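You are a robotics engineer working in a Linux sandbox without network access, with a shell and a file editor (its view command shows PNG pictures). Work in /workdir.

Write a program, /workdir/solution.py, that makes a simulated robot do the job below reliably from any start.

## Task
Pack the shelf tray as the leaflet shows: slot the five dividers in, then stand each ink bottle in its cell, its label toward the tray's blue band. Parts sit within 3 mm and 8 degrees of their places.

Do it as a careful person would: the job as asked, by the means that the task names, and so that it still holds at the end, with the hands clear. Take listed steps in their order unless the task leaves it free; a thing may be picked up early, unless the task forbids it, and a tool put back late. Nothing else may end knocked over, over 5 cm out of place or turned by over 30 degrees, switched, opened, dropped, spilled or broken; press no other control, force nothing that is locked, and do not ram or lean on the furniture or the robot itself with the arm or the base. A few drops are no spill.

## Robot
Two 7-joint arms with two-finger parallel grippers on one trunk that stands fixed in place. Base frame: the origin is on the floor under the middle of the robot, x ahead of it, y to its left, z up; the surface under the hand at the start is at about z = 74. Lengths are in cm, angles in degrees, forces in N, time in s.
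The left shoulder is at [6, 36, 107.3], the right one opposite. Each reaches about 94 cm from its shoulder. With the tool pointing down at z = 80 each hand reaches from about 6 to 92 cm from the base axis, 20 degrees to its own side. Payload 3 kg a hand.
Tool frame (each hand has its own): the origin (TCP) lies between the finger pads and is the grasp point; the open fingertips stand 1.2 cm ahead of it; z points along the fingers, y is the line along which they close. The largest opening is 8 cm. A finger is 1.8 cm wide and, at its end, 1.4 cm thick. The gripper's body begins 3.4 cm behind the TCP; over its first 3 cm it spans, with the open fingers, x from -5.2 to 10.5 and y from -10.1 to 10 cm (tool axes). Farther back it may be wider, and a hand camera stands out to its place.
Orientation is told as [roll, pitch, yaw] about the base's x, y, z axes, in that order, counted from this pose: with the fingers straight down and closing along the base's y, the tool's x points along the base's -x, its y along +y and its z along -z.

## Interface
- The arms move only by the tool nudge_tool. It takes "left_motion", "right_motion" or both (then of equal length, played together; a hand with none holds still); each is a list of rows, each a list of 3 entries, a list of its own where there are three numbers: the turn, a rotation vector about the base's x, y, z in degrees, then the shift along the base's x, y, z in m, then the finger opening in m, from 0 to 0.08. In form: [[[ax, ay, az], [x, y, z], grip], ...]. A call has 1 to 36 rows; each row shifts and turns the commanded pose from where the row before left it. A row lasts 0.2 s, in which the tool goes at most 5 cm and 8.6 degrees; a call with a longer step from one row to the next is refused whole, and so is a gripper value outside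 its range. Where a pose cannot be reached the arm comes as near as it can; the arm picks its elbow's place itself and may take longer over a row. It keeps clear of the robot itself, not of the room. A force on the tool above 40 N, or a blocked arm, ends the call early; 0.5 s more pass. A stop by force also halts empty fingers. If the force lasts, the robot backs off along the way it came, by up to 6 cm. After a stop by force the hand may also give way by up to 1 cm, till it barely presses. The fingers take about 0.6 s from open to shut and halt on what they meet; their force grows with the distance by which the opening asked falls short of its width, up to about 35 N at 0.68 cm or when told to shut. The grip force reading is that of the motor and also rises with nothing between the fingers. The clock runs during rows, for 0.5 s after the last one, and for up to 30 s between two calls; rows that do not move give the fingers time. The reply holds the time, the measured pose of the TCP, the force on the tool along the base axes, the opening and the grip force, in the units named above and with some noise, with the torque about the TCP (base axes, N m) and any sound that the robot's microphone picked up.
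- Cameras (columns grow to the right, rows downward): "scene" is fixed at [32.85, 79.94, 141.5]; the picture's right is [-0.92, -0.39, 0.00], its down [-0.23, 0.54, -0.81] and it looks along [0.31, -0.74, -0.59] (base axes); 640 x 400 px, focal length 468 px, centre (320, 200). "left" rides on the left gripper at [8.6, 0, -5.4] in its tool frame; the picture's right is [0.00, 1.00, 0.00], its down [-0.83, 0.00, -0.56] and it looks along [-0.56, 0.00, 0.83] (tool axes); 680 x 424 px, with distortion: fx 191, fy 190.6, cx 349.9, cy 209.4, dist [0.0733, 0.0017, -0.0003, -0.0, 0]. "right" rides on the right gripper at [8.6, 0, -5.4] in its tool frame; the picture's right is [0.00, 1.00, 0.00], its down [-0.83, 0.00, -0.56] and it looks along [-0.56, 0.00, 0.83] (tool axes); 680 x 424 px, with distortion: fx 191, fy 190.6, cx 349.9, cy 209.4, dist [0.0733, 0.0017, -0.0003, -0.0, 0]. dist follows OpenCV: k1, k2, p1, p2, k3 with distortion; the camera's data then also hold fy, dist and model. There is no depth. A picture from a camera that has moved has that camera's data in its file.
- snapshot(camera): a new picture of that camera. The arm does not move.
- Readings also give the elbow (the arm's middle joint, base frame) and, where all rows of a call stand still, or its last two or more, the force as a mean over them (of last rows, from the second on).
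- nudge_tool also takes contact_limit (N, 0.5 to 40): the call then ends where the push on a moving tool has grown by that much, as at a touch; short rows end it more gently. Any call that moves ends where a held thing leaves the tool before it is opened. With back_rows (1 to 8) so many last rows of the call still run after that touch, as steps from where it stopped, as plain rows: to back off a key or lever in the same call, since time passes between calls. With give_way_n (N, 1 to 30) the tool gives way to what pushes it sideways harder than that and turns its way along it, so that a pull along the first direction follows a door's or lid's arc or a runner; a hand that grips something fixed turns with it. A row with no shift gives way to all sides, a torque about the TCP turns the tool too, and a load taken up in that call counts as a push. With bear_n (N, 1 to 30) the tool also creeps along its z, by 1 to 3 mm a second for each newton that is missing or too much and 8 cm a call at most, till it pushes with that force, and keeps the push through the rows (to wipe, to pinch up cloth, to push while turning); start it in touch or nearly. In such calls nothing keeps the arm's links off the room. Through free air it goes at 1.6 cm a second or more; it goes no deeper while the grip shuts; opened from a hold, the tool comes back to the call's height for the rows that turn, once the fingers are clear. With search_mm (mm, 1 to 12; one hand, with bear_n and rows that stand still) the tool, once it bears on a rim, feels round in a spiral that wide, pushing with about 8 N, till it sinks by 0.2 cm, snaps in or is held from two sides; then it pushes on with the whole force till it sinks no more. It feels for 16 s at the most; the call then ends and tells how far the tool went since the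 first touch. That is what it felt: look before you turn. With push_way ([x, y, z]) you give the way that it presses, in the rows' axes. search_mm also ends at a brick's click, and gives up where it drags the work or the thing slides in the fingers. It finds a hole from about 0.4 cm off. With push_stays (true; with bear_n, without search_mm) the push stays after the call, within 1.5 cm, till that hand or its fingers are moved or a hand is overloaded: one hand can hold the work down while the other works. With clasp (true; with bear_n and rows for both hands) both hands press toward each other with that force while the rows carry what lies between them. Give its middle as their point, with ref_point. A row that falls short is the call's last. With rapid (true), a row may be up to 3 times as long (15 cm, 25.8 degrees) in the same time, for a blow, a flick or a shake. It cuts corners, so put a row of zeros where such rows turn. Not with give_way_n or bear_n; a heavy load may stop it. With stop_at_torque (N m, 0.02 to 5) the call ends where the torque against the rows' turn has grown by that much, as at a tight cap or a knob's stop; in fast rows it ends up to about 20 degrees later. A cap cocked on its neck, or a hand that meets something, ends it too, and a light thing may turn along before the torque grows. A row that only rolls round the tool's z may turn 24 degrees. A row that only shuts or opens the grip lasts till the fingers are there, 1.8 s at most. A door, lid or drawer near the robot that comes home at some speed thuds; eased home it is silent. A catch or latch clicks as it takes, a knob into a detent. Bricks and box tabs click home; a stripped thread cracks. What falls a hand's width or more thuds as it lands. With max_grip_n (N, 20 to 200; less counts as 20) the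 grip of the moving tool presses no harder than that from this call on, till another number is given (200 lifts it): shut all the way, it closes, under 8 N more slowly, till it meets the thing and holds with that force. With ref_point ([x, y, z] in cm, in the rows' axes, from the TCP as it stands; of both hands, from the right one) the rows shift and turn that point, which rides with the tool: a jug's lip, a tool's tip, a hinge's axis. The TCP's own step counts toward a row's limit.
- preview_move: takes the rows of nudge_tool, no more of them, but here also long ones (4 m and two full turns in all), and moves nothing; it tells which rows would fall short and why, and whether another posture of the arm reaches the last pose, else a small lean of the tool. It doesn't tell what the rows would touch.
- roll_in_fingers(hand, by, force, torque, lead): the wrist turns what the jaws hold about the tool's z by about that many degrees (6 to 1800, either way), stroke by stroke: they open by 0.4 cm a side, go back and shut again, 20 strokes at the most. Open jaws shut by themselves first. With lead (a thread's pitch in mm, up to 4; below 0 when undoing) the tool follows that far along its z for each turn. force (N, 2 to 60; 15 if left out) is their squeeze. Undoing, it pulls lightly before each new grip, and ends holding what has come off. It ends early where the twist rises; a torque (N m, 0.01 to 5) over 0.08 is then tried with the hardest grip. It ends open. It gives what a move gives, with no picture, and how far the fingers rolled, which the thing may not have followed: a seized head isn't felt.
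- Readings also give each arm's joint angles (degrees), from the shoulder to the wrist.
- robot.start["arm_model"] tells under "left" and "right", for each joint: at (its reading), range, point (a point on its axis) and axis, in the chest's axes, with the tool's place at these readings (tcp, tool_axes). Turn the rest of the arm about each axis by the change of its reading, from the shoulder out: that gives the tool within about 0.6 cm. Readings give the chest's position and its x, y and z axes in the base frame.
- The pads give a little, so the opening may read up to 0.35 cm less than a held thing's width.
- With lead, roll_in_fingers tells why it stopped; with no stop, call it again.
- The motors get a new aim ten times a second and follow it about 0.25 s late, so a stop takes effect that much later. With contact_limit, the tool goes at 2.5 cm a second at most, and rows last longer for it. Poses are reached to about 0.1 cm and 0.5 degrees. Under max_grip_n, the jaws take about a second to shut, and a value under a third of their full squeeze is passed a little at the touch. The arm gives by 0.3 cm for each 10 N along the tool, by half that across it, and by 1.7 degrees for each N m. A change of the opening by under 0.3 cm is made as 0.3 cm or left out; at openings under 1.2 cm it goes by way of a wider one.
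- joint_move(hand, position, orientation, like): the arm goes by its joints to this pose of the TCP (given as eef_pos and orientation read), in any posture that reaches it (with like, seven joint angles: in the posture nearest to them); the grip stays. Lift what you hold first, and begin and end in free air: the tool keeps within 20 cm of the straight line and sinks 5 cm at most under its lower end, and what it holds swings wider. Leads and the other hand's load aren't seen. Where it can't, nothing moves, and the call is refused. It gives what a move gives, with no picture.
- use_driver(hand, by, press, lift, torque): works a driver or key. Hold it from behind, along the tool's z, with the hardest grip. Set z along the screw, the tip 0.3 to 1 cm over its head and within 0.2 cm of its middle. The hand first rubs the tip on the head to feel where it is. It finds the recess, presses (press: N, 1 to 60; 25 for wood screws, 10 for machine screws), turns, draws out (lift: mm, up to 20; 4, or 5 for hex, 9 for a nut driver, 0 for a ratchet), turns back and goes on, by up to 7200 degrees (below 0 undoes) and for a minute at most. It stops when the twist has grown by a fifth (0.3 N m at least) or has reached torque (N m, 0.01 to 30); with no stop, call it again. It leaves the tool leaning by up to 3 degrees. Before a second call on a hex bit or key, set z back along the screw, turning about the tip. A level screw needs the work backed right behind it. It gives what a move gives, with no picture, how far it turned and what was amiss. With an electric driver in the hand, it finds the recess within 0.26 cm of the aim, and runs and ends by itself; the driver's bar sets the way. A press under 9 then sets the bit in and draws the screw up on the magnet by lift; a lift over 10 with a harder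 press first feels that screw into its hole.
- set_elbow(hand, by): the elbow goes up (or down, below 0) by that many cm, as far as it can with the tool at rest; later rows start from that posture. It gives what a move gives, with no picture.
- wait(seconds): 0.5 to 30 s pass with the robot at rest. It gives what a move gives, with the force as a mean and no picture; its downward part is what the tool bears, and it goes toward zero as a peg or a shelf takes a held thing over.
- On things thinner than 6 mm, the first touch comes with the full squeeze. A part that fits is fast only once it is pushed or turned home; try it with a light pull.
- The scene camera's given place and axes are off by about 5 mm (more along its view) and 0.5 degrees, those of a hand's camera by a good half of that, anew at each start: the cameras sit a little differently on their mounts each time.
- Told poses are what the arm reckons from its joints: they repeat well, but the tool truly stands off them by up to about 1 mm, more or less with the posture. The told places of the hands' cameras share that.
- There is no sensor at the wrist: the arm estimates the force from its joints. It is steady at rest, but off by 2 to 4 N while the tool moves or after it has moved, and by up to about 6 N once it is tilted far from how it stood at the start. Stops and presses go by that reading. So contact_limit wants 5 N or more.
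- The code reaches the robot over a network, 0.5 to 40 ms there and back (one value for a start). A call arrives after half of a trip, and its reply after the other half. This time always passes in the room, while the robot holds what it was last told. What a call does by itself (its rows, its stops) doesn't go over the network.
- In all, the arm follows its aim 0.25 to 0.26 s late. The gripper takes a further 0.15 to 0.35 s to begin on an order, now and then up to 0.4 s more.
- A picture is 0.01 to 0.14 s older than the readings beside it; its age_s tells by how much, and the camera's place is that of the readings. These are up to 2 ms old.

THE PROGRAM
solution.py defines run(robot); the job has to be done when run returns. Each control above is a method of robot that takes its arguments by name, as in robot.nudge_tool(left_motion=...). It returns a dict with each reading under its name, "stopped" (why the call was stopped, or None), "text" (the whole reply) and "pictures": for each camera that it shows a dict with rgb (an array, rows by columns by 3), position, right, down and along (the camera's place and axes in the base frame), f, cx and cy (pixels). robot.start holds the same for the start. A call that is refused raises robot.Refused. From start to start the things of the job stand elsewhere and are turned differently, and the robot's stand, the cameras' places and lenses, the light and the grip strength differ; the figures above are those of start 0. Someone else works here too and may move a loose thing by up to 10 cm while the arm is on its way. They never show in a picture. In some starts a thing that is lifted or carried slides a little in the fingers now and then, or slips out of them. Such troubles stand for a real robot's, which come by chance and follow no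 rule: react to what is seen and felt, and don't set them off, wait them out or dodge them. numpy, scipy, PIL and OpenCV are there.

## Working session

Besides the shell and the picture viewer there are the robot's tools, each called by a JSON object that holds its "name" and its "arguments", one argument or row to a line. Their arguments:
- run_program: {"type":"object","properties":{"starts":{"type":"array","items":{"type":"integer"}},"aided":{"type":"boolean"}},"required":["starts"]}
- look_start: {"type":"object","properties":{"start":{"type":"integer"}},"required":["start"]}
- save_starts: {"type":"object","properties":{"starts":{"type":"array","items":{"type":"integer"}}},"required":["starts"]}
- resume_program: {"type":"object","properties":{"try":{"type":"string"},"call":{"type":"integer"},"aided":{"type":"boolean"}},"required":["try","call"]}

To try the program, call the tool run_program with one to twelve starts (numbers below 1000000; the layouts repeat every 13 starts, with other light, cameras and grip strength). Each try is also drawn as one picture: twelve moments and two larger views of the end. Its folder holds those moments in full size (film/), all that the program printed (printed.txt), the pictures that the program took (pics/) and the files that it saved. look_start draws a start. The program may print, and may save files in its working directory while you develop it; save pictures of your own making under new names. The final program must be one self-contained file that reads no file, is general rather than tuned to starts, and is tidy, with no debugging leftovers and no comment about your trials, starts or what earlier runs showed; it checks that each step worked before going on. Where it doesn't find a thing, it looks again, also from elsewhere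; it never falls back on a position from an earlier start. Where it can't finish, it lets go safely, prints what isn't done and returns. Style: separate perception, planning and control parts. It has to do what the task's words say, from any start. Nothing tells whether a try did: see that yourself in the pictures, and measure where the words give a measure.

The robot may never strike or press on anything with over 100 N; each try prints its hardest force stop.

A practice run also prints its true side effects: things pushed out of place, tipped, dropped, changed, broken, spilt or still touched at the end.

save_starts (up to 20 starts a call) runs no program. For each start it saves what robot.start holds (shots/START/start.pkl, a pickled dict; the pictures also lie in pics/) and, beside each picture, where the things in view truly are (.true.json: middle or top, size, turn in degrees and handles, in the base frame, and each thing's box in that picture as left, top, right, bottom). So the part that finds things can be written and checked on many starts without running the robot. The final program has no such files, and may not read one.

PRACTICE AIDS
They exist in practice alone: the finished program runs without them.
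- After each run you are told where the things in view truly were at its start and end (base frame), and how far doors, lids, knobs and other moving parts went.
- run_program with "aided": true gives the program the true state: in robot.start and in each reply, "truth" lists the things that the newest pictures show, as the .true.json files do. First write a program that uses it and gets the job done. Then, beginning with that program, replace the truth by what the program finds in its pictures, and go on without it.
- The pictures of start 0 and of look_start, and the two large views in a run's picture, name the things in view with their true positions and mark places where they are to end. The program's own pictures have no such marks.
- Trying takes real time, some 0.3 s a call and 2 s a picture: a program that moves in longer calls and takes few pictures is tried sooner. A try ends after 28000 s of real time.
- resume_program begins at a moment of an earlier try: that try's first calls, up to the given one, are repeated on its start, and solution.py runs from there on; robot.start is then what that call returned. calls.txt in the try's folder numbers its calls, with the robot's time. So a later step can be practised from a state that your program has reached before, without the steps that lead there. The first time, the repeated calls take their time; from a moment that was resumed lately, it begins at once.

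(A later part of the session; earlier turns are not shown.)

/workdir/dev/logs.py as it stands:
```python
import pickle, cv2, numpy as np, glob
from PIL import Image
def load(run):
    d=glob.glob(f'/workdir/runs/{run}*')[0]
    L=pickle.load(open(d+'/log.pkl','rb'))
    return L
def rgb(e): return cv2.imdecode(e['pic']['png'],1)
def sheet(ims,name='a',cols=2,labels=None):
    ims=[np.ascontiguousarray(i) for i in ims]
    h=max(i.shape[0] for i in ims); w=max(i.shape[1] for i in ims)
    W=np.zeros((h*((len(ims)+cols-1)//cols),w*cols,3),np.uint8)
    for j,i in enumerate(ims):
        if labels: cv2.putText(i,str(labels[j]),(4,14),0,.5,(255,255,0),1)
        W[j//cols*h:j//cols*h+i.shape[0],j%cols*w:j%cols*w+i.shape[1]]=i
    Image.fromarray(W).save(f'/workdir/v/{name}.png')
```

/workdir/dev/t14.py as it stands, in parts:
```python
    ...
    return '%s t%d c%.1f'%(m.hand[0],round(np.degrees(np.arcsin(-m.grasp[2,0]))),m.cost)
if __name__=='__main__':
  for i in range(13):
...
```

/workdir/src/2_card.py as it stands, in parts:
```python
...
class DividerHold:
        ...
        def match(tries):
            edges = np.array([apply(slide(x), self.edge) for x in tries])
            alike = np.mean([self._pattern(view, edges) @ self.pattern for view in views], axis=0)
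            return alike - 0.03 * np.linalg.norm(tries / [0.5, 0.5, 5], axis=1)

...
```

```bash
cd /workdir; cat src/9_pack.py
```

```text
# ======================================================================================
# The job: picking and placing
# ======================================================================================

DIVIDER_PLACES = [("long", frame(z=TRAY_FLOOR))] + [("short", frame(x, 0, TRAY_FLOOR, 90)) for x in SLOTS_X]
BOTTLE_PLACES = [(colour, frame(x, y, TRAY_FLOOR)) for y in ROWS_Y for colour, x in zip(COLOURS, COLUMNS_X)]
HEADROOM = 1.8      # under a carried part: more than it can slide down in the fingers
OVER_RIM = TRAY_HEIGHT - TRAY_FLOOR + HEADROOM
STEPS_PER_PLACE = 8
MOST_FAILURES = 4
MOST_SETBACKS = 30


class Handler(Scout):
    """Picks parts up and puts them down, and checks each of these steps."""

    def take(self, part, move):
        """Closes the fingers on a part, after a look from above it, and checks that they hold it."""
        arm, world = self.use(move.hand), self.world
        arm.grip = openings(part)[0]
        part.failures += 1
        self.fly(arm, raised(move.start @ move.grasp, HOVER))
        there = world.refit(part, self.look())
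        part.missing = not there
        shift, angle = gap(part.pose, move.start)
        if not there or shift > 0.8 or angle > 7:
            raise Setback(f"the {part.name} is not where it was")
        grasp, part.missing = part.pose @ move.grasp, True
        arm.glide([raised(grasp, 5), raised(grasp, 2.4)])
        if arm.glide(grasp, step=0.5, touch=10):
            raise Setback(f"the hand met something on its way to the {part.name}")
        arm.set_fingers(0)
        view, before = arm.picture(), part.pose
        if part.is_bottle:
            if abs(arm.opening - 2 * CAP_RADIUS + 0.1) > 0.3 or not world.refit(part, view):
                raise Setback(f"the fingers did not get the {part.name}")
            part.pose = part.pose @ frame(yaw=0.6 * np.clip(turn_of(inverse(part.pose) @ before)[2], -3, 3))
            arm.hold = BottleHold(view, part.kind, part.pose, part.is_labelled)
        else:
            if not 0.1 < arm.opening < 2 * CARD:
                raise Setback(f"the fingers did not get the {part.name}")
            arm.hold = DividerHold(view, part.kind, view.tool @ inverse(move.grasp))
        arm.part = part
        part.held, part.place, part.missing, part.failures = True, None, False, 0

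    def carry(self, goal, side=None):
        """Carries the held part to a pose, no higher than need be; by way of a pose beside it if that is lower."""
        arm = self.arm
        load = np.vstack([block.surface(1.0) for block in arm.part.blocks(arm.hold.pose)])
        points = np.vstack([hand_points(arm.opening), load])
        blocks = self.obstacles(arm, arm.part)
        relief = Relief(blocks, HEADROOM, 1.5, HEADROOM)
        ways = [[goal]]
        if side is not None:
            sweep = np.array([between(side, goal, share) for share in np.linspace(0, 1, 7)]) @ inverse(arm.hold.pose)
            if reaches(arm.hand, sweep).all() and all(clearance(apply(pose, points), blocks) > 0.3 for pose in sweep):
                ways.append([side, goal])
        options = []
        for way in ways:
            tools = [pose @ inverse(arm.hold.pose) for pose in way]
            found = route(arm.hand, arm.aim, tools[0], points, relief, 1.2, 0.5)
            if found:
                cost = found[1] + 3 * (found[0][-1, 2, 3] - tools[0][2, 3]) + 8 * (len(way) - 1)
                options.append((cost, legs(arm.aim, found[0], tools[0]) + tools[1:]))
        if not options:
            raise NoPath(f"there is no path for the {arm.part.name}")
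        arm.glide(*min(options, key=lambda option: option[0])[1])

    def check_hold(self):
        """Looks whether the held part has slid in the fingers; if it seems so, once more from a little higher."""
        arm = self.arm
        before, view = arm.hold.pose, self.look()
        shown = arm.hold.measure([view])
        shift, angle = gap(before, arm.hold.pose)
        if not shown or shift > 0.15 or angle > 1.5:
            arm.hold.pose = before
            arm.glide(raised(arm.aim, 1.5))
            arm.hold.measure([view, self.look()])

    def line_up(self, goal, height):
        """Brings the held part, as it now sits in the fingers, straight above its goal."""
        arm = self.arm
        tool = goal @ inverse(arm.hold.pose)
        room = clearance(apply(tool, hand_points(arm.opening)), self.world.blocks(arm.part))
        if not reaches(arm.hand, tool, -0.7) or room < -0.1:
            raise Setback(f"the {arm.part.name} has slid too far in the fingers")
        above = raised(tool, height)
        arm.glide(raised(above, max(0.0, arm.aim[2, 3] - above[2, 3])), above, step=1.5)

    def lower(self, goal):
        """Lowers the held part gently, a little harder once it is well in. Returns how far short it stopped."""
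        arm = self.arm
        tool = goal @ inverse(arm.hold.pose)
        if arm.glide(tool, step=0.5, touch=8) and 0.2 < arm.pose[2, 3] - tool[2, 3] < 2.8:
            arm.glide(tool, step=0.5, touch=14)
        return arm.pose[2, 3] - tool[2, 3]

    def let_go(self):
        """Opens the fingers and lifts the hand away; from a divider also a little aside, for a look at it."""
        arm = self.arm
        part, arm.part, arm.hold = arm.part, None, None
        if part:
            part.held = False
        arm.set_fingers(openings(part)[1] if part else max(arm.grip, arm.opening + 1.5))
        up = raised(arm.aim, HOVER)
        asides = [up @ frame(y=side) for side in (3.5, -3.5) if part and not part.is_bottle]
        arm.glide([raised(arm.aim, 5), next((pose for pose in asides if reaches(arm.hand, pose)), up)])

    def pack(self, place):
        """Puts the held part into its place in the tray."""
        world, arm, part = self.world, self.arm, self.arm.part
        over = raised(world.tray @ place, OVER_RIM)
        self.carry(over, over @ frame(y=7.0 * np.sign(place[1, 3])) if part.is_bottle else None)
        for offset in ((0, 0), (0, 0), (0.2, 0.2), (-0.2, -0.2), (0.2, -0.2), (-0.2, 0.2)):
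            self.check_hold()
            if world.tray_missing:
                raise Setback("the tray is not where it was")
            goal = world.tray @ place @ frame(*offset)
            self.line_up(goal, OVER_RIM)
            try:
                if self.lower(goal) < (HEADROOM if part.is_bottle else 0.6):
                    break
            except Slipped as slip:
                print(f"Setback: {slip} just over its place.")
                break
            arm.glide(raised(arm.aim, max(0.0, over[2, 3] - part.pose[2, 3])), step=1.5)
        else:
            raise Setback(f"the {part.name} did not go in")
        part.place, part.pose = place, world.tray @ place
        self.let_go()
        if world.sits(part, self.look()) <= 0:
            self.inspect([part])

    def stand(self, goal):
        """Sets the held part down outside the tray."""
        part = self.arm.part
        height = HEADROOM + (0 if part.is_bottle else RAIL_HEIGHT - RACK_THICKNESS)
        self.carry(raised(goal, height))
        self.check_hold()
        self.line_up(goal, height)
        if self.lower(goal) > (HEADROOM if part.is_bottle else 0.8):
            raise Setback(f"the {part.name} could not be set down")
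        part.pose, part.eyes = goal, []
        self.let_go()
        part.missing = not self.world.refit(part, self.look())

    def set_aside(self):
        """Puts what the hand holds where it is safe: a bottle on the open table, a divider in the rack."""
        world, arm, part = self.world, self.arm, self.arm.part
        blocks = world.blocks(part)
        if part.is_bottle:
            goals = stands(blocks, part.pose[:3, 3], 8, 7.0)
        else:
            slots = [world.rack @ slot for k, slot in enumerate(RACK_SLOTS) if (k == 0) == (part.kind == "long")]
            goals = [slot @ frame(yaw=yaw) for slot in slots for yaw in (0, 180) if all(
                other is part or gap(other.pose, slot)[0] > 2 for other in world.parts)]
        if world.tray_missing:
            arm.glide(raised(arm.aim, max(0.0, TABLE_Z + BOTTLE_HEIGHT + HEADROOM - part.pose[2, 3])))
            self.refind_tray([arm.picture()])
        for goal in sorted(goals, key=lambda goal: np.dot(gap(goal, part.pose), (1, 0.1))):
            tool = goal @ inverse(arm.hold.pose)
            if reaches(arm.hand, tool) and clearance(apply(tool, hand_points(openings(part)[1])), blocks) > 0.5:
                with contextlib.suppress(NoPath):
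                    return self.stand(goal)
        raise Setback(f"there is no place to put the {part.name} down")

    def inspect(self, parts):
        """Looks from further sides until each of some packed parts has been seen in its place or found amiss."""
        world = self.world
        votes = dict.fromkeys(parts, 0)
        middle = np.mean([part.pose[:3, 3] for part in parts], axis=0) + [0, 0, 4]
        for view in self.views_round(middle, 3, (20, 24), floor=13):
            for part in parts:
                votes[part] += world.sits(part, view)
            if min(votes.values()) > 0 and not world.tray_missing:
                return
        if world.tray_missing:
            raise Setback("the tray is not where it was")
        for part in parts:
            if votes[part] < 0:
                part.place, part.missing = None, True
                print(f"The {part.name} does not sit in its place.")

    def slide_tray(self, move):
        """Takes the tray by a wall and slides it a little over the table."""
        arm, world = self.use(move.hand), self.world
        arm.grip = 2.0
        self.fly(arm, raised(move.start @ move.grasp, HOVER))
        self.look()
        if world.tray_missing or gap(world.tray, move.start)[0] > 0.8:
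            raise Setback("the tray is not where it was")
        arm.glide(raised(world.tray @ move.grasp, 2))
        if arm.glide(world.tray @ move.grasp, step=0.5, touch=10):
            raise Setback("the hand met something on its way to the tray")
        arm.set_fingers(0)
        grasp = inverse(world.tray) @ arm.aim
        arm.glide(raised(move.goal @ grasp, 0.05), step=0.5, touch=15)
        slid = arm.pose @ inverse(grasp)
        world.move_tray(frame(*slid[:2, 3], TABLE_Z, yaw_of(slid)))
        self.let_go()
        self.look()


class Packer(Handler):
    """Fills the tray's places in the leaflet's order, and gets over setbacks."""

    def __init__(self, robot):
        super().__init__(robot)
        self.setbacks = 0

    def choose(self, kind, place):
        """The part to go into a place, its move, and the pose in the tray that the move ends in, if it does."""
        world = self.world
        places = [place] if kind in COLOURS else [place, place @ frame(yaw=180)]
        goals = [world.tray @ pose for pose in places]
        options = []
        for part in world.at_hand(kind):
            blocks, doubt = world.blocks(part), 2.0 * part.failures
            known = part.is_labelled or not part.is_bottle
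            move = best_move(part, [part.pose], goals, blocks, self.hand_costs()) if known else None
            if move:
                options.append((move.cost + doubt, part, move, inverse(world.tray) @ move.goal))
            if part.is_bottle and (move is None or move.cost > 6):
                move = staging_move(part, goals if known else [], blocks, self.hand_costs())
                if move:
                    options.append((move.cost + doubt + (3 if known else 8), part, move, None))
        return min(options, key=lambda option: option[0])[1:] if options else None

    def move_away(self, bottles):
        """Stands the first of some bottles that can be moved on a free spot; tells whether there was one."""
        for part in bottles:
            move = staging_move(part, [], self.world.blocks(part), self.hand_costs())
            if move:
                self.take(part, move)
                self.stand(move.goal)
                return True
        return False

    def neighbours(self, poses, but):
        """The bottles that stand next to some poses, loose and near ones first."""
        def distance(part):
            return min(gap(part.pose, pose)[0] for pose in poses)

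        near = [part for part in self.world.parts if part.is_bottle and part not in but and not part.missing
                and distance(part) < 13]
        return sorted(near, key=lambda part: distance(part) + 6 * (not part.is_loose))

    def make_room(self, kind, place):
        """Moves the tray or a bottle that stands in the way of filling a place."""
        world, parts = self.world, self.world.at_hand(kind)
        move = None if kind in COLOURS else tray_shift(world, self.hand_costs(), lambda tray: within_reach(tray @ place))
        if move:
            self.slide_tray(move)
        elif not self.move_away(self.neighbours([world.tray @ place] + [part.pose for part in parts], parts)):
            raise GiveUp(f"no {kind} part can be brought to its place")

    def pick_up_fallen(self, part):
        """Stands a fallen bottle on the table, after making room for the fingers if there is none."""
        world = self.world
        if self.move_away([part]):
            return
        part.failures += 1
        cap = apply(part.pose, [0, 0, BOTTLE_HEIGHT - 0.5])
        move = part.pose[2, 3] < TABLE_Z + 2.6 and tray_shift(
            world, self.hand_costs(), lambda tray: tray_blocks(tray, True)[0].distance(cap) > 4.5)
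        if move:
            self.slide_tray(move)
        elif not self.move_away(self.neighbours([frame(*cap)], [part])):
            raise Setback(f"the fingers can't get at the {part.name}")

    def advance(self, kind, place):
        """Takes one step toward filling a place."""
        world = self.world
        if world.tray_missing and not self.refind_tray(self.views_round(world.tray[:3, 3], 4, (26, 30), floor=13)):
            raise Setback("the tray was not found again")
        for part in world.parts:
            if part.is_loose and part.failures < MOST_FAILURES:
                if part.missing:
                    self.locate(part)
                if part.is_bottle and not world.on_open_table(part.pose):
                    return self.pick_up_fallen(part)
        if not world.at_hand(kind):
            self.look_everywhere()
            if not world.at_hand(kind):
                raise GiveUp(f"no {kind} part is in sight")
        for part in world.at_hand(kind):
            if part.is_bottle:
                self.read_label(part)
        choice = self.choose(kind, place)
        if choice is None:
            return self.make_room(kind, place)
        part, move, ending = choice
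        self.take(part, move)
        return self.stand(move.goal) if ending is None else self.pack(ending)

    def empty_hand(self, slipped):
        """Leaves the working hand empty and clear of the things on the table."""
        arm = self.arm
        for _ in range(3):
            if arm.part and not slipped:
                try:
                    self.set_aside()
                except Setback as setback:
                    print(f"Setback: {setback}.")
                    slipped = isinstance(setback, Slipped)
        if arm.part:
            if not slipped:
                with contextlib.suppress(Setback):
                    arm.glide(raised(arm.aim, TABLE_Z - arm.part.pose[2, 3]), step=0.5, touch=8)
            arm.part.put(frame(*arm.part.pose[:2, 3], TABLE_Z))
            arm.part.missing = True
        if arm.part or arm.pose[2, 3] < TABLE_Z + BOTTLE_HEIGHT + 3:
            self.let_go()

    def attempt(self, step, *arguments):
        """Runs a step. After a setback it frees the hand, lets things come to rest and looks again."""
        try:
            step(*arguments)
        except Setback as setback:
            print(f"Setback: {setback}.")
            self.setbacks += 1
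            with contextlib.suppress(Setback):
                self.empty_hand(isinstance(setback, Slipped))
            self.robot.wait(seconds=1.5)
            self.look()

    def fill(self, kind, place):
        try:
            for _ in range(STEPS_PER_PLACE):
                if not self.world.packed_at(place) and self.setbacks < MOST_SETBACKS:
                    self.attempt(self.advance, kind, place)
        except GiveUp as reason:
            print(f"Going on without one place: {reason}.")

    def fill_all(self, places):
        """Fills places, looks the result over and mends what is amiss; tells whether all are filled."""
        for _ in range(3):
            for kind, place in places:
                self.fill(kind, place)
            parts = [part for part in (self.world.packed_at(place) for _, place in places) if part]
            if parts:
                self.attempt(self.inspect, parts)
            if all(self.world.packed_at(place) for _, place in places):
                return True
        return False

    def work(self):
        self.survey()
        if self.fill_all(DIVIDER_PLACES):
            self.fill_all(BOTTLE_PLACES)

    def finish(self):
        for hand in sorted(HANDS, key=lambda hand: hand != self.arm.hand):
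            with contextlib.suppress(Setback):
                self.fly(self.arms[hand], PARKED[hand], floor=13)
        left = [f"the {kind} {'bottle' if kind in COLOURS else 'divider'} at {place[:2, 3].tolist()} in the tray"
                for kind, place in DIVIDER_PLACES + BOTTLE_PLACES if not self.world.packed_at(place)]
        print("Not done: " + "; ".join(left) if left else "The tray is packed.")


def run(robot):
    packer = Packer(robot)
    try:
        packer.work()
    except (GiveUp, Setback) as reason:
        print(f"Stopping: {reason}.")
    packer.finish()
```

{"name": "run_program", "arguments": {
  "starts": [0,2,1,5],
  "aided": true
}}

```text
start 0: the program ran to its end; ended at 437 s after 252 calls; force stops 0; side effects: none; picture: runs/008_start0/film.png
truly, at the start (base frame, cm): shelf tray middle [59.3, 4.1, 76.0], turned -83.0 degrees; long divider middle [78.9, 36.9, 76.6], turned -72.0 degrees; short divider middle [67.6, 41.2, 76.6], turned 18.0 degrees; short divider middle [69.2, 35.9, 76.6], turned 18.0 degrees; short divider middle [70.9, 30.7, 76.6], turned 18.0 degrees; short divider middle [72.6, 25.4, 76.6], turned 18.0 degrees; red ink bottle middle [75.2, -21.6, 77.9], turned -103.0 degrees; red ink bottle middle [62.4, -16.4, 77.9], turned -10.0 degrees; orange ink bottle middle [75.8, 9.6, 77.9], turned 108.0 degrees; orange ink bottle middle [60.9, -24.7, 77.9], turned -79.0 degrees; green ink bottle middle [73.2, -13.3, 77.9], turned -37.0 degrees; green ink bottle middle [57.0, -38.9, 77.9], turned -81.0 degrees; blue ink bottle middle [83.8, -25.7, 77.9], turned -29.0 degrees; blue ink bottle middle [40.6, -25.6, 77.9], turned 84.0 degrees; purple ink bottle middle [70.5, -29.4, 77.9], turned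 -99.0 degrees; purple ink bottle middle [43.2, -0.4, 77.9], turned -149.0 degrees
truly, at the end (base frame, cm): shelf tray middle [59.2, 4.8, 76.0], turned -84.0 degrees; long divider middle [59.1, 4.8, 76.2], turned -84.0 degrees; short divider middle [58.3, 12.3, 76.2], turned 6.0 degrees; short divider middle [58.8, 7.3, 76.2], turned 6.0 degrees; short divider middle [59.4, 2.4, 76.2], turned 6.0 degrees; short divider middle [60.0, -2.6, 76.2], turned 6.0 degrees; red ink bottle middle [60.5, 15.1, 78.3], turned -84.0 degrees; red ink bottle middle [55.5, 14.5, 78.3], turned -84.0 degrees; orange ink bottle middle [56.1, 9.7, 78.3], turned -84.0 degrees; orange ink bottle middle [61.0, 10.2, 78.3], turned -84.0 degrees; green ink bottle middle [56.6, 4.5, 78.3], turned -85.0 degrees; green ink bottle middle [61.7, 5.0, 78.3], turned -84.0 degrees; blue ink bottle middle [62.2, 0.1, 78.3], turned -83.0 degrees; blue ink bottle middle [57.2, -0.3, 78.3], turned -83.0 degrees; purple ink bottle middle [62.8, -4.8, 78.3], turned -87.0 degrees; purple ink bottle middle [57.8, -5.3, 78.3], turned -83.0 degrees

start 2: the program ran to its end; ended at 458 s after 261 calls; force stops 0; side effects: none; picture: runs/008_start2/film.png
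truly, at the start (base frame, cm): shelf tray middle [52.9, 9.7, 76.0], turned -9.0 degrees; long divider middle [67.4, 39.1, 76.6], turned -61.0 degrees; short divider middle [55.5, 41.0, 76.6], turned 29.0 degrees; short divider middle [58.2, 36.2, 76.6], turned 29.0 degrees; short divider middle [60.8, 31.4, 76.6], turned 29.0 degrees; short divider middle [63.5, 26.6, 76.6], turned 29.0 degrees; red ink bottle middle [50.3, -17.2, 77.9], turned -163.0 degrees; red ink bottle middle [90.8, -31.2, 77.9], turned 56.0 degrees; orange ink bottle middle [82.6, -10.8, 77.9], turned -41.0 degrees; orange ink bottle middle [67.5, -27.0, 77.9], turned 52.0 degrees; green ink bottle middle [74.5, 2.4, 77.9], turned -162.0 degrees; green ink bottle middle [82.9, -22.1, 77.9], turned -30.0 degrees; blue ink bottle middle [68.0, -5.5, 77.9], turned -64.0 degrees; blue ink bottle middle [41.4, -34.7, 77.9], turned 84.0 degrees; purple ink bottle middle [46.1, -8.0, 77.9], turned -2.0 degrees; purple ink bottle middle [73.6, -17.5, 77.9], turned -105.0 degrees
truly, at the end (base frame, cm): shelf tray middle [53.2, 9.5, 76.0], turned -9.0 degrees; long divider middle [53.3, 9.5, 76.2], turned -9.0 degrees; short divider middle [45.8, 10.6, 76.2], turned -99.0 degrees; short divider middle [50.8, 9.9, 76.2], turned -99.0 degrees; short divider middle [55.8, 9.1, 76.2], turned -99.0 degrees; short divider middle [60.7, 8.3, 76.2], turned -99.0 degrees; red ink bottle middle [43.8, 13.5, 78.3], turned -9.0 degrees; red ink bottle middle [43.0, 8.5, 78.3], turned -7.0 degrees; orange ink bottle middle [48.1, 7.8, 78.3], turned -9.0 degrees; orange ink bottle middle [48.7, 12.7, 78.3], turned -9.0 degrees; green ink bottle middle [53.8, 11.8, 78.3], turned -8.0 degrees; blue ink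 bottle middle [58.6, 11.1, 78.3], turned -8.0 degrees; blue ink bottle middle [57.9, 6.2, 78.3], turned -9.0 degrees; purple ink bottle middle [62.8, 5.4, 78.3], turned -9.0 degrees; purple ink bottle middle [63.5, 10.4, 78.3], turned -8.0 degrees; divider holder middle [61.3, 35.7, 75.1], turned -61.0 degrees

start 1: the program ran to its end; ended at 510 s after 297 calls; force stops 0; side effects: none; picture: runs/008_start1/film.png
truly, at the start (base frame, cm): shelf tray middle [68.1, 4.5, 76.0], turned -171.0 degrees; long divider middle [72.6, 26.7, 76.6], turned -113.0 degrees; short divider middle [66.8, 37.3, 76.6], turned -23.0 degrees; short divider middle [64.7, 32.3, 76.6], turned -23.0 degrees; short divider middle [62.5, 27.2, 76.6], turned -23.0 degrees; short divider middle [60.4, 22.1, 76.6], turned -23.0 degrees; red ink bottle middle [82.0, -21.1, 77.9], turned 5.0 degrees; red ink bottle middle [69.2, -38.8, 77.9], turned 120.0 degrees; orange ink bottle middle [55.7, -23.2, 77.9], turned -92.0 degrees; orange ink bottle middle [67.5, -18.4, 77.9], turned -103.0 degrees; green ink bottle middle [40.9, -18.1, 77.9], turned 19.0 degrees; green ink bottle middle [50.1, -51.3, 77.9], turned 56.0 degrees; blue ink bottle middle [54.1, -13.4, 77.9], turned -177.0 degrees; blue ink bottle middle [78.1, -10.0, 77.9], turned 154.0 degrees; purple ink bottle middle [58.2, -49.6, 77.9], turned 95.0 degrees; purple ink bottle middle [93.4, -32.3, 77.9], turned -62.0 degrees
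truly, at the end (base frame, cm): shelf tray middle [67.8, 4.2, 76.0], turned -171.0 degrees; long divider middle [67.8, 4.1, 76.2], turned 9.0 degrees; short divider middle [75.2, 5.3, 76.2], turned -81.0 degrees; short divider middle [70.3, 4.5, 76.2], turned -81.0 degrees; short divider middle [65.4, 3.8, 76.2], turned -81.0 degrees; short divider middle [60.4, 3.0, 76.2], turned -81.0 degrees; red ink bottle middle [77.4, 8.2, 78.3], turned -171.0 degrees; red ink bottle middle [78.1, 3.3, 78.3], turned -171.0 degrees; orange ink bottle middle [72.4, 7.3, 78.3], turned -171.0 degrees; orange ink bottle middle [73.2, 2.5, 78.3], turned -171.0 degrees; green ink bottle middle [67.4, 6.6, 78.3], turned -168.0 degrees; green ink bottle middle [68.3, 1.7, 78.3], turned -170.0 degrees; blue ink bottle middle [63.3, 1.0, 78.3], turned -170.0 degrees; blue ink bottle middle [62.6, 5.8, 78.3], turned -172.0 degrees; purple ink bottle middle [58.4, 0.1, 78.3], turned -171.0 degrees; purple ink bottle middle [57.6, 5.3, 78.3], turned -171.0 degrees

start 5: the program ran to its end; ended at 512 s after 280 calls; force stops 0; side effects: none; picture: runs/008_start5/film.png
truly, at the start (base frame, cm): shelf tray middle [75.0, -0.2, 76.0], turned -176.0 degrees; long divider middle [84.2, 31.1, 76.6], turned -100.0 degrees; short divider middle [76.2, 40.2, 76.6], turned -10.0 degrees; short divider middle [75.2, 34.8, 76.6], turned -10.0 degrees; short divider middle [74.2, 29.4, 76.6], turned -10.0 degrees; short divider middle [73.3, 24.0, 76.6], turned -10.0 degrees; red ink bottle middle [80.2, -35.3, 77.9], turned -89.0 degrees; red ink bottle middle [91.5, -28.5, 77.9], turned 138.0 degrees; orange ink bottle middle [75.7, -14.6, 77.9], turned -39.0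 degrees; orange ink bottle middle [60.5, -11.8, 77.9], turned -90.0 degrees; green ink bottle middle [52.7, -16.6, 77.9], turned 95.0 degrees; green ink bottle middle [45.1, -23.8, 77.9], turned 61.0 degrees; blue ink bottle middle [54.6, -0.7, 77.9], turned -143.0 degrees; blue ink bottle middle [84.3, -45.2, 77.9], turned 139.0 degrees; purple ink bottle middle [81.2, -24.9, 77.9], turned -126.0 degrees; purple ink bottle middle [51.0, -38.5, 77.9], turned -1.0 degrees
truly, at the end (base frame, cm): shelf tray middle [75.0, 0.0, 76.0], turned -175.0 degrees; long divider middle [75.0, 0.0, 76.2], turned 5.0 degrees; short divider middle [77.5, 0.3, 76.2], turned -85.0 degrees; short divider middle [72.5, -0.2, 76.2], turned -85.0 degrees; short divider middle [67.6, -0.6, 76.2], turned -85.0 degrees; short divider middle [82.5, 0.7, 76.2], turned -85.0 degrees; red ink bottle middle [85.2, -1.5, 78.3], turned -173.0 degrees; red ink bottle middle [84.7, 3.4, 78.3], turned -175.0 degrees; orange ink bottle middle [79.8, 2.9, 78.3], turned -175.0 degrees; orange ink bottle middle [80.2, -2.0, 78.3], turned -175.0 degrees; green ink bottle middle [75.0, 2.4, 78.3], turned -175.0 degrees; green ink bottle middle [75.4, -2.4, 78.3], turned -175.0 degrees; blue ink bottle middle [70.3, -2.9, 78.3], turned -174.0 degrees; blue ink bottle middle [69.9, 2.1, 78.3], turned -175.0 degrees; purple ink bottle middle [65.3, -3.3, 78.3], turned -174.0 degrees; purple ink bottle middle [64.9, 1.8, 78.3], turned -175.0 degrees
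```

```bash
cd /workdir; for s in 0 2 1 5; do echo "== $s"; grep -v -E '^ *[0-9]+ +[0-9.]+ ' runs/008_start$s/printed.txt | grep -v '^ *$'; done; cat dev/D.py dev/ev.py dev/pl.sh
```

```text
== 0
The tray is packed.
cpu 45
== 2
The tray is packed.
cpu 42
== 1
Setback: the orange bottle slipped out of the fingers.
The tray is packed.
cpu 54
== 5
Setback: the fingers did not get the red bottle.
The tray is packed.
cpu 49
import glob,sys,pickle,os
sys.path.insert(0,'/workdir/dev')
exec(''.join(open(f).read() for f in sorted(glob.glob('/workdir/src/[0-9]*.py'))))
import logs
np.set_printoptions(suppress=True,linewidth=200,precision=2)
def load(run): return {e['n'] if e['n'] else 'start'+e['hand']:e for e in logs.load(run)}
def view(e,L=None):
    m=Mount()
    if e['state']: m.error=e['state']['mounts'][e['hand']]
    if L is not None: m.error=L[-1]['state']['mounts'][e['hand']]
    return View(dict(e['pic'],rgb=logs.rgb(e)),m,e['opening'])
def world(e):
    s=e['state']; w=World(); w.tray=s['tray']; w.rack=s['rack']; w.fixed=[Block(p,h) for p,h in s['fixed']]
    w.parts=[Part(**{k:copy.deepcopy(v) for k,v in p.items() if k in Part.__dataclass_fields__}) for p in s['parts']]; return w
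def tframe(t): return frame(t['centre'][0],t['centre'][1],t['foot_top_z'][0],t['yaw'])
def tget(e,n): return [t for t in e['truth'] or [] if n in t['name']]
def show(v): return np.clip(v.rgb*170,0,255).astype(np.uint8)
def xyy(p): return np.array([*p[:3,3],yaw_of(p)])
def crop(v,center,half_cm,marks=None,pose=None,out=340,pts=None):
    c=v.project(np.array(center)[None])[0]; r=half_cm*v.focal[0]/np.linalg.norm(v.eye-center)*1.15; k=out/2/r
    A=np.array([[k,0,out/2-k*c[0]],[0,k,out/2-k*c[1]]]); im=cv2.warpAffine(show(v),A,(out,out),flags=cv2.INTER_CUBIC)
    def dot(p,col):
        for q in p: cv2.circle(im,tuple(((q*k+A[:,2])*16).astype(int)),24,col,-1,cv2.LINE_AA,4)
    if marks is not None: dot(marks.pixels,(255,255,0)); dot(v.project(apply(pose,marks.points)),(0,255,255))
    if pts is not None: dot(v.project(pts),(255,255,255))
    return im
def short(t): return t.replace('work>','').replace('fill>advance>','').replace('views_round>','').replace('go_to_see>','')
import sys; sys.path.insert(0,'/workdir/dev')
import logs, numpy as np
L=logs.load(sys.argv[1]); lo,hi=(int(sys.argv[2]),int(sys.argv[3])) if len(sys.argv)>3 else (0,10**6)
last={}
if len(sys.argv)>4: print([e for e in L if e['truth']][5]['truth'][0])
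known=[]
for e in L:
    if not e['truth']: continue
    for t in e['truth']:
        c=np.array(t['centre']); 
        same=[k for k in known if k[0]==t['name'] and np.linalg.norm(k[1]-c)<0.35 and abs((k[2]-t['yaw']+180)%360-180)<3]
        if not same:
            known.append((t['name'],c,t['yaw']))
            if lo<=e['n']<=hi and e['n']>30: print(e['n'],e['kind'][:4],e['tag'].replace('work>','').replace('fill>advance>',''),t['name'],t['centre'],t['yaw'])
#!/bin/bash
# run from to
awk -v a=$2 -v b=$3 '{ if ($1 ~ /^[0-9]+$/) n=$1; if (n>=a && n<=b) print }' /workdir/runs/$1*/printed.txt | grep -v '^ *$' | sed -e 's/work>//; s/fill>advance>//; s/nudge/n/; s/views_round>//; s/go_to_see>//; s/fill>//; s/, /,/g; s/stopped in row/row/' | cut -c1-170
```

View /workdir/runs/008_start2/film.png

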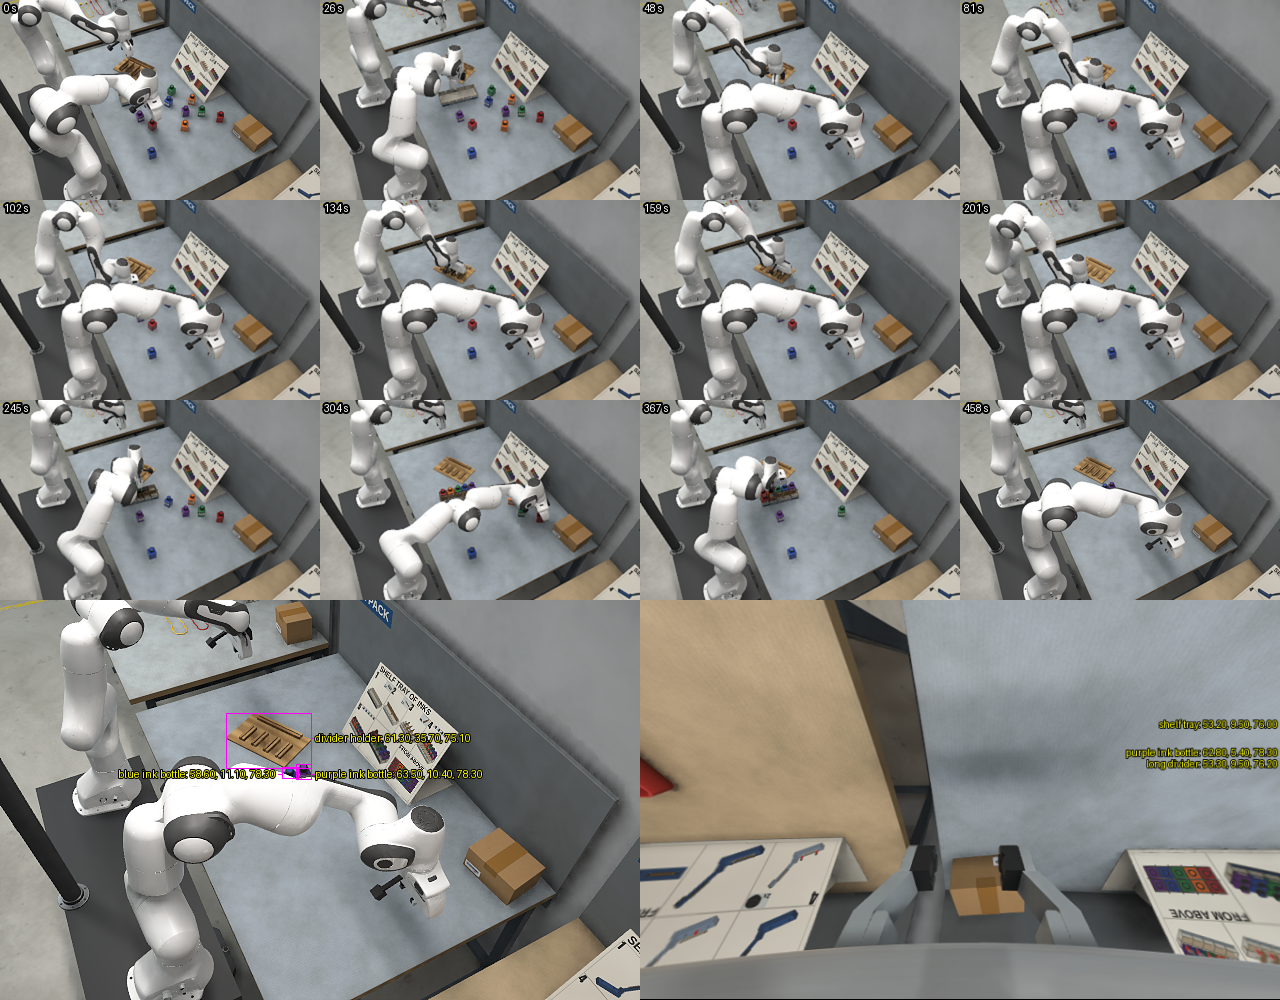

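```bash
cd /workdir; ls runs/008_start2 runs/008_start2/film; ls runs/008_start2/pics | wc -l; du -sh runs; df -h . | tail -1; cat dev/logs.py; python - <<'E'
import sys; sys.path.insert(0,'dev')
import logs
L=logs.load('008_start2')
e=[e for e in L if e['truth']][-1]
for t in e['truth']: print(t)
E
```

```text
runs/008_start2:
calls.txt
film
film.png
log.pkl
pics
printed.txt
solution.py

runs/008_start2/film:
00_0s.png
01_26s.png
02_48s.png
03_81s.png
04_102s.png
05_134s.png
06_159s.png
07_201s.png
08_245s.png
09_304s.png
10_367s.png
11_458s.png
174
1.5G	runs
/dev/vda        252G  2.9G   79G   4% /
import pickle, cv2, numpy as np, glob
from PIL import Image
def load(run):
    d=glob.glob(f'/workdir/runs/{run}*')[0]
    L=pickle.load(open(d+'/log.pkl','rb'))
    return L
def rgb(e): return cv2.imdecode(e['pic']['png'],1)
def sheet(ims,name='a',cols=2,labels=None):
    ims=[np.ascontiguousarray(i) for i in ims]
    h=max(i.shape[0] for i in ims); w=max(i.shape[1] for i in ims)
    W=np.zeros((h*((len(ims)+cols-1)//cols),w*cols,3),np.uint8)
    for j,i in enumerate(ims):
        if labels: cv2.putText(i,str(labels[j]),(4,14),0,.5,(255,255,0),1)
        W[j//cols*h:j//cols*h+i.shape[0],j%cols*w:j%cols*w+i.shape[1]]=i
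    Image.fromarray(W).save(f'/workdir/v/{name}.png')
{'name': 'shelf tray', 'centre': [53.2, 9.5, 76.0], 'size': [25.3, 10.3, 4.0], 'yaw': -9.0, 'tilt': 0, 'foot_top_z': [74.0, 78.0]}
{'name': 'long divider', 'centre': [53.3, 9.5, 76.2], 'size': [26.4, 0.3, 3.6], 'yaw': -9.0, 'tilt': 0, 'foot_top_z': [74.4, 78.0]}
{'name': 'short divider', 'centre': [45.8, 10.6, 76.2], 'size': [11.4, 0.3, 3.6], 'yaw': -99.0, 'tilt': 0, 'foot_top_z': [74.4, 78.0]}
{'name': 'short divider', 'centre': [50.8, 9.9, 76.2], 'size': [11.4, 0.3, 3.6], 'yaw': -99.0, 'tilt': 0, 'foot_top_z': [74.4, 78.0]}
{'name': 'short divider', 'centre': [55.8, 9.1, 76.2], 'size': [11.4, 0.3, 3.6], 'yaw': -99.0, 'tilt': 0, 'foot_top_z': [74.4, 78.0]}
{'name': 'short divider', 'centre': [60.7, 8.3, 76.2], 'size': [11.4, 0.3, 3.6], 'yaw': -99.0, 'tilt': 0, 'foot_top_z': [74.4, 78.0]}
{'name': 'red ink bottle', 'centre': [43.8, 13.5, 78.3], 'size': [4.4, 4.4, 7.8], 'yaw': -9.0, 'tilt': 0, 'foot_top_z': [74.4, 82.2]}
{'name': 'red ink bottle', 'centre': [43.0, 8.5, 78.3], 'size': [4.4, 4.4, 7.8], 'yaw': -7.0, 'tilt': 0, 'foot_top_z': [74.4, 82.2]}
{'name': 'orange ink bottle', 'centre': [48.1, 7.8, 78.3], 'size': [4.4, 4.4, 7.8], 'yaw': -9.0, 'tilt': 0, 'foot_top_z': [74.4, 82.2]}
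{'name': 'orange ink bottle', 'centre': [48.7, 12.7, 78.3], 'size': [4.4, 4.4, 7.8], 'yaw': -9.0, 'tilt': 0, 'foot_top_z': [74.4, 82.2]}
{'name': 'green ink bottle', 'centre': [53.8, 11.8, 78.3], 'size': [4.4, 4.4, 7.8], 'yaw': -8.0, 'tilt': 0, 'foot_top_z': [74.4, 82.2]}
{'name': 'green ink bottle', 'centre': [52.9, 7.0, 78.3], 'size': [4.4, 4.4, 7.8], 'yaw': -9.0, 'tilt': 0, 'foot_top_z': [74.4, 82.2]}
{'name': 'blue ink bottle', 'centre': [58.6, 11.1, 78.3], 'size': [4.4, 4.4, 7.8], 'yaw': -8.0, 'tilt': 0, 'foot_top_z': [74.4, 82.2]}
{'name': 'blue ink bottle', 'centre': [57.9, 6.2, 78.3], 'size': [4.4, 4.4, 7.8], 'yaw': -9.0, 'tilt': 0, 'foot_top_z': [74.4, 82.2]}
{'name': 'purple ink bottle', 'centre': [62.8, 5.4, 78.3], 'size': [4.4, 4.4, 7.8], 'yaw': -9.0, 'tilt': 0, 'foot_top_z': [74.4, 82.2]}
{'name': 'purple ink bottle', 'centre': [63.5, 10.4, 78.3], 'size': [4.4, 4.4, 7.8], 'yaw': -8.0, 'tilt': 0, 'foot_top_z': [74.4, 82.2]}
```

```bash
cd /workdir; cat > dev/score.py <<'E'
"""score.py RUNPREFIX : deviations at the end of aided runs (from the logged truth)"""
import sys,glob,os; sys.path.insert(0,'/workdir/dev')
import pickle, numpy as np
COL=("red","orange","green","blue","purple")
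def score(things):
    tray=[t for t in things if t['name']=='shelf tray']
    if not tray: return 'no tray in view'
    tray=tray[0]; a=np.radians(tray['yaw']); R=np.array([[np.cos(a),np.sin(a)],[-np.sin(a),np.cos(a)]])
    bad=[];worst=0;wa=0;cells=set()
    for t in things:
        p=R@(np.array(t['centre'][:2])-tray['centre'][:2]); dy=t['yaw']-tray['yaw']; n=t['name']
        if 'bottle' in n:
            g=(-10+5*COL.index(n.split()[0]),2.5*np.sign(p[1])); ang=abs((dy+180)%360-180); z=78.3
        elif n=='long divider': g=(0,0); ang=abs((dy+90)%180-90); z=76.2
        elif n=='short divider': g=(min((-7.5,-2.5,2.5,7.5),key=lambda x:abs(x-p[0])),0); ang=abs(dy%180-90); z=76.2
        else: continue
        d=np.linalg.norm([*(p-g),t['centre'][2]-z]); cells.add(g); worst=max(worst,d); wa=max(wa,ang)
        if d>0.3 or ang>8 or t.get('tilt',0)>3: bad.append((n,p.round(2).tolist(),t['centre'][2],ang,t.get('tilt')))
    return f"{len(cells)}/15 worst {worst:.2f} cm {wa:.0f} deg {'BAD '+str(bad) if bad else 'ok'}"
if __name__=='__main__':
  for d in sorted(glob.glob(f'/workdir/runs/{sys.argv[1]}*')):
    print('==',os.path.basename(d),end=' ')
    if os.path.exists(d+'/log.pkl'):
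        L=[e for e in pickle.load(open(d+'/log.pkl','rb')) if e['truth']]
        if L:
            e=max(L[-8:],key=lambda e:(sum('holder' not in t['name'] for t in e['truth']),e['n']))
            print(score(e['truth']),'calls',L[-1]['n'],end='')
    print()
    import re
    for l in open(d+'/printed.txt'):
        if l.strip() and not re.match(r' *\d+ +[\d.]+ ',l): print('    ',l.rstrip()[:200])
E
python dev/score.py 008; dev/pl.sh 008_start1 1 400 | grep -n -B6 -A22 slipped | cut -c1-170 | head -70
```

```text
== 008_start0 15/15 worst 0.23 cm 3 deg ok calls 252
     The tray is packed.
     cpu 45
== 008_start1 15/15 worst 0.21 cm 3 deg ok calls 297
     Setback: the orange bottle slipped out of the fingers.
     The tray is packed.
     cpu 54
== 008_start2 15/15 worst 0.27 cm 2 deg ok calls 261
     The tray is packed.
     cpu 42
== 008_start5 15/15 worst 0.24 cm 2 deg ok calls 280
     Setback: the fingers did not get the red bottle.
     The tray is packed.
     cpu 49
211- 211  357.2 snap r take>look
212- 212  359.1 n r take n4 p[55.79,-23.21,83.77] o[0.1,-0.1,87.8] F[-0.2,0.4,-0.4] g5.01 j[-22,22,34] 
213- 213  361.0 n r take n7 p[55.76,-23.25,81.39] o[0.1,-0.1,87.7] F[1.0,0.9,-1.4] g5.01 j[-19,26,31] 
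214- 214  362.6 n r take n1 p[55.77,-23.27,81.39] o[-0.2,0.2,87.7] F[0.8,0.0,-1.7] g2.72 j[-19,25,30] 
215- 215  362.6 snap r take
216- 216  364.2 n r pack>carry n27 p[57.35,-21.39,83.16] o[0.0,0.2,87.7] F[1.6,-2.5,-0.3] g0.0 j[-18,25,32] row 5 (right hand): the held thing left the tool; the comma
217:Setback: the orange bottle slipped out of the fingers.
218- 217  365.3 n r empty_hand>let_go n1 p[57.35,-21.36,83.17] o[0.0,0.2,87.7] F[1.8,-2.2,0.0] g3.6 j[-18,25,32] 
219- 218  366.8 n r empty_hand>let_go n5 p[57.28,-21.34,91.2] o[0.0,0.2,87.7] F[0.0,0.0,-0.2] g3.6 j[-24,14,39] 
220- 220  368.8 snap r look
221- 221  375.4 n r read_label>fly n20 p[48.56,-17.03,89.89] o[0.1,-20.0,-40.0] F[2.7,0.5,-2.3] g3.6 j[14,2,11] 
222- 222  375.4 snap r read_label>look
223- 223  380.2 n r take>fly n19 p[55.7,-23.08,89.34] o[0.1,0.0,87.8] F[-0.3,2.0,-2.5] g5.01 j[-22,13,35] 
224- 224  381.0 set_e r take>fly n0 p[55.7,-23.09,89.35] o[0.1,0.0,87.7] F[-0.3,1.9,-2.5] g5.01 j[-22,13,35] 
225- 225  381.0 snap r take>look
226- 226  382.7 n r take n4 p[55.82,-23.09,83.73] o[0.1,0.0,87.7] F[0.5,-0.9,0.8] g5.01 j[-18,21,30] 
227- 227  384.6 n r take n7 p[55.8,-23.11,81.32] o[0.1,0.0,87.7] F[0.0,-0.3,1.7] g5.01 j[-15,25,27] 
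228- 228  386.2 n r take n1 p[55.8,-23.12,81.32] o[0.1,0.0,87.7] F[0.1,-0.2,1.7] g2.73 j[-15,25,27] 
229- 229  386.2 snap r take
230- 230  392.4 n r pack>carry n27 p[72.38,7.4,87.12] o[0.0,0.0,8.8] F[0.7,-0.1,-0.5] g2.73 j[27,63,12] 
231- 231  392.4 snap r pack>check_hold>look
232- 232  393.8 n r pack>line_up n3 p[72.38,7.4,87.14] o[0.0,0.0,8.8] F[0.6,-0.2,-0.5] g2.73 j[27,63,12] 
233- 233  396.9 n r pack>lower n13 p[72.35,7.35,81.75] o[0.0,0.0,8.8] F[-0.2,-0.1,0.8] g2.73 j[28,68,11] 
234- 234  398.3 n r pack>let_go n1 p[72.35,7.35,81.75] o[0.0,0.0,8.8] F[-0.2,0.0,1.8] g3.63 j[28,68,11] 
235- 235  399.9 n r pack>let_go n5 p[72.41,7.38,89.71] o[0.0,0.0,8.8] F[2.3,0.0,-1.6] g3.63 j[28,61,12] 
236- 236  399.9 snap r pack>look
237- 237  403.0 n r take>fly n11 p[40.79,-18.05,89.32] o[-0.2,-0.1,17.0] F[0.0,0.0,0.6] g5.03 j[8,-7,20] 
238- 238  403.0 snap r take>look
239- 239  404.6 n r take n4 p[40.82,-18.08,83.76] o[0.2,0.0,19.0] F[0.3,0.0,0.3] g5.03 j[7,4,19] 
```

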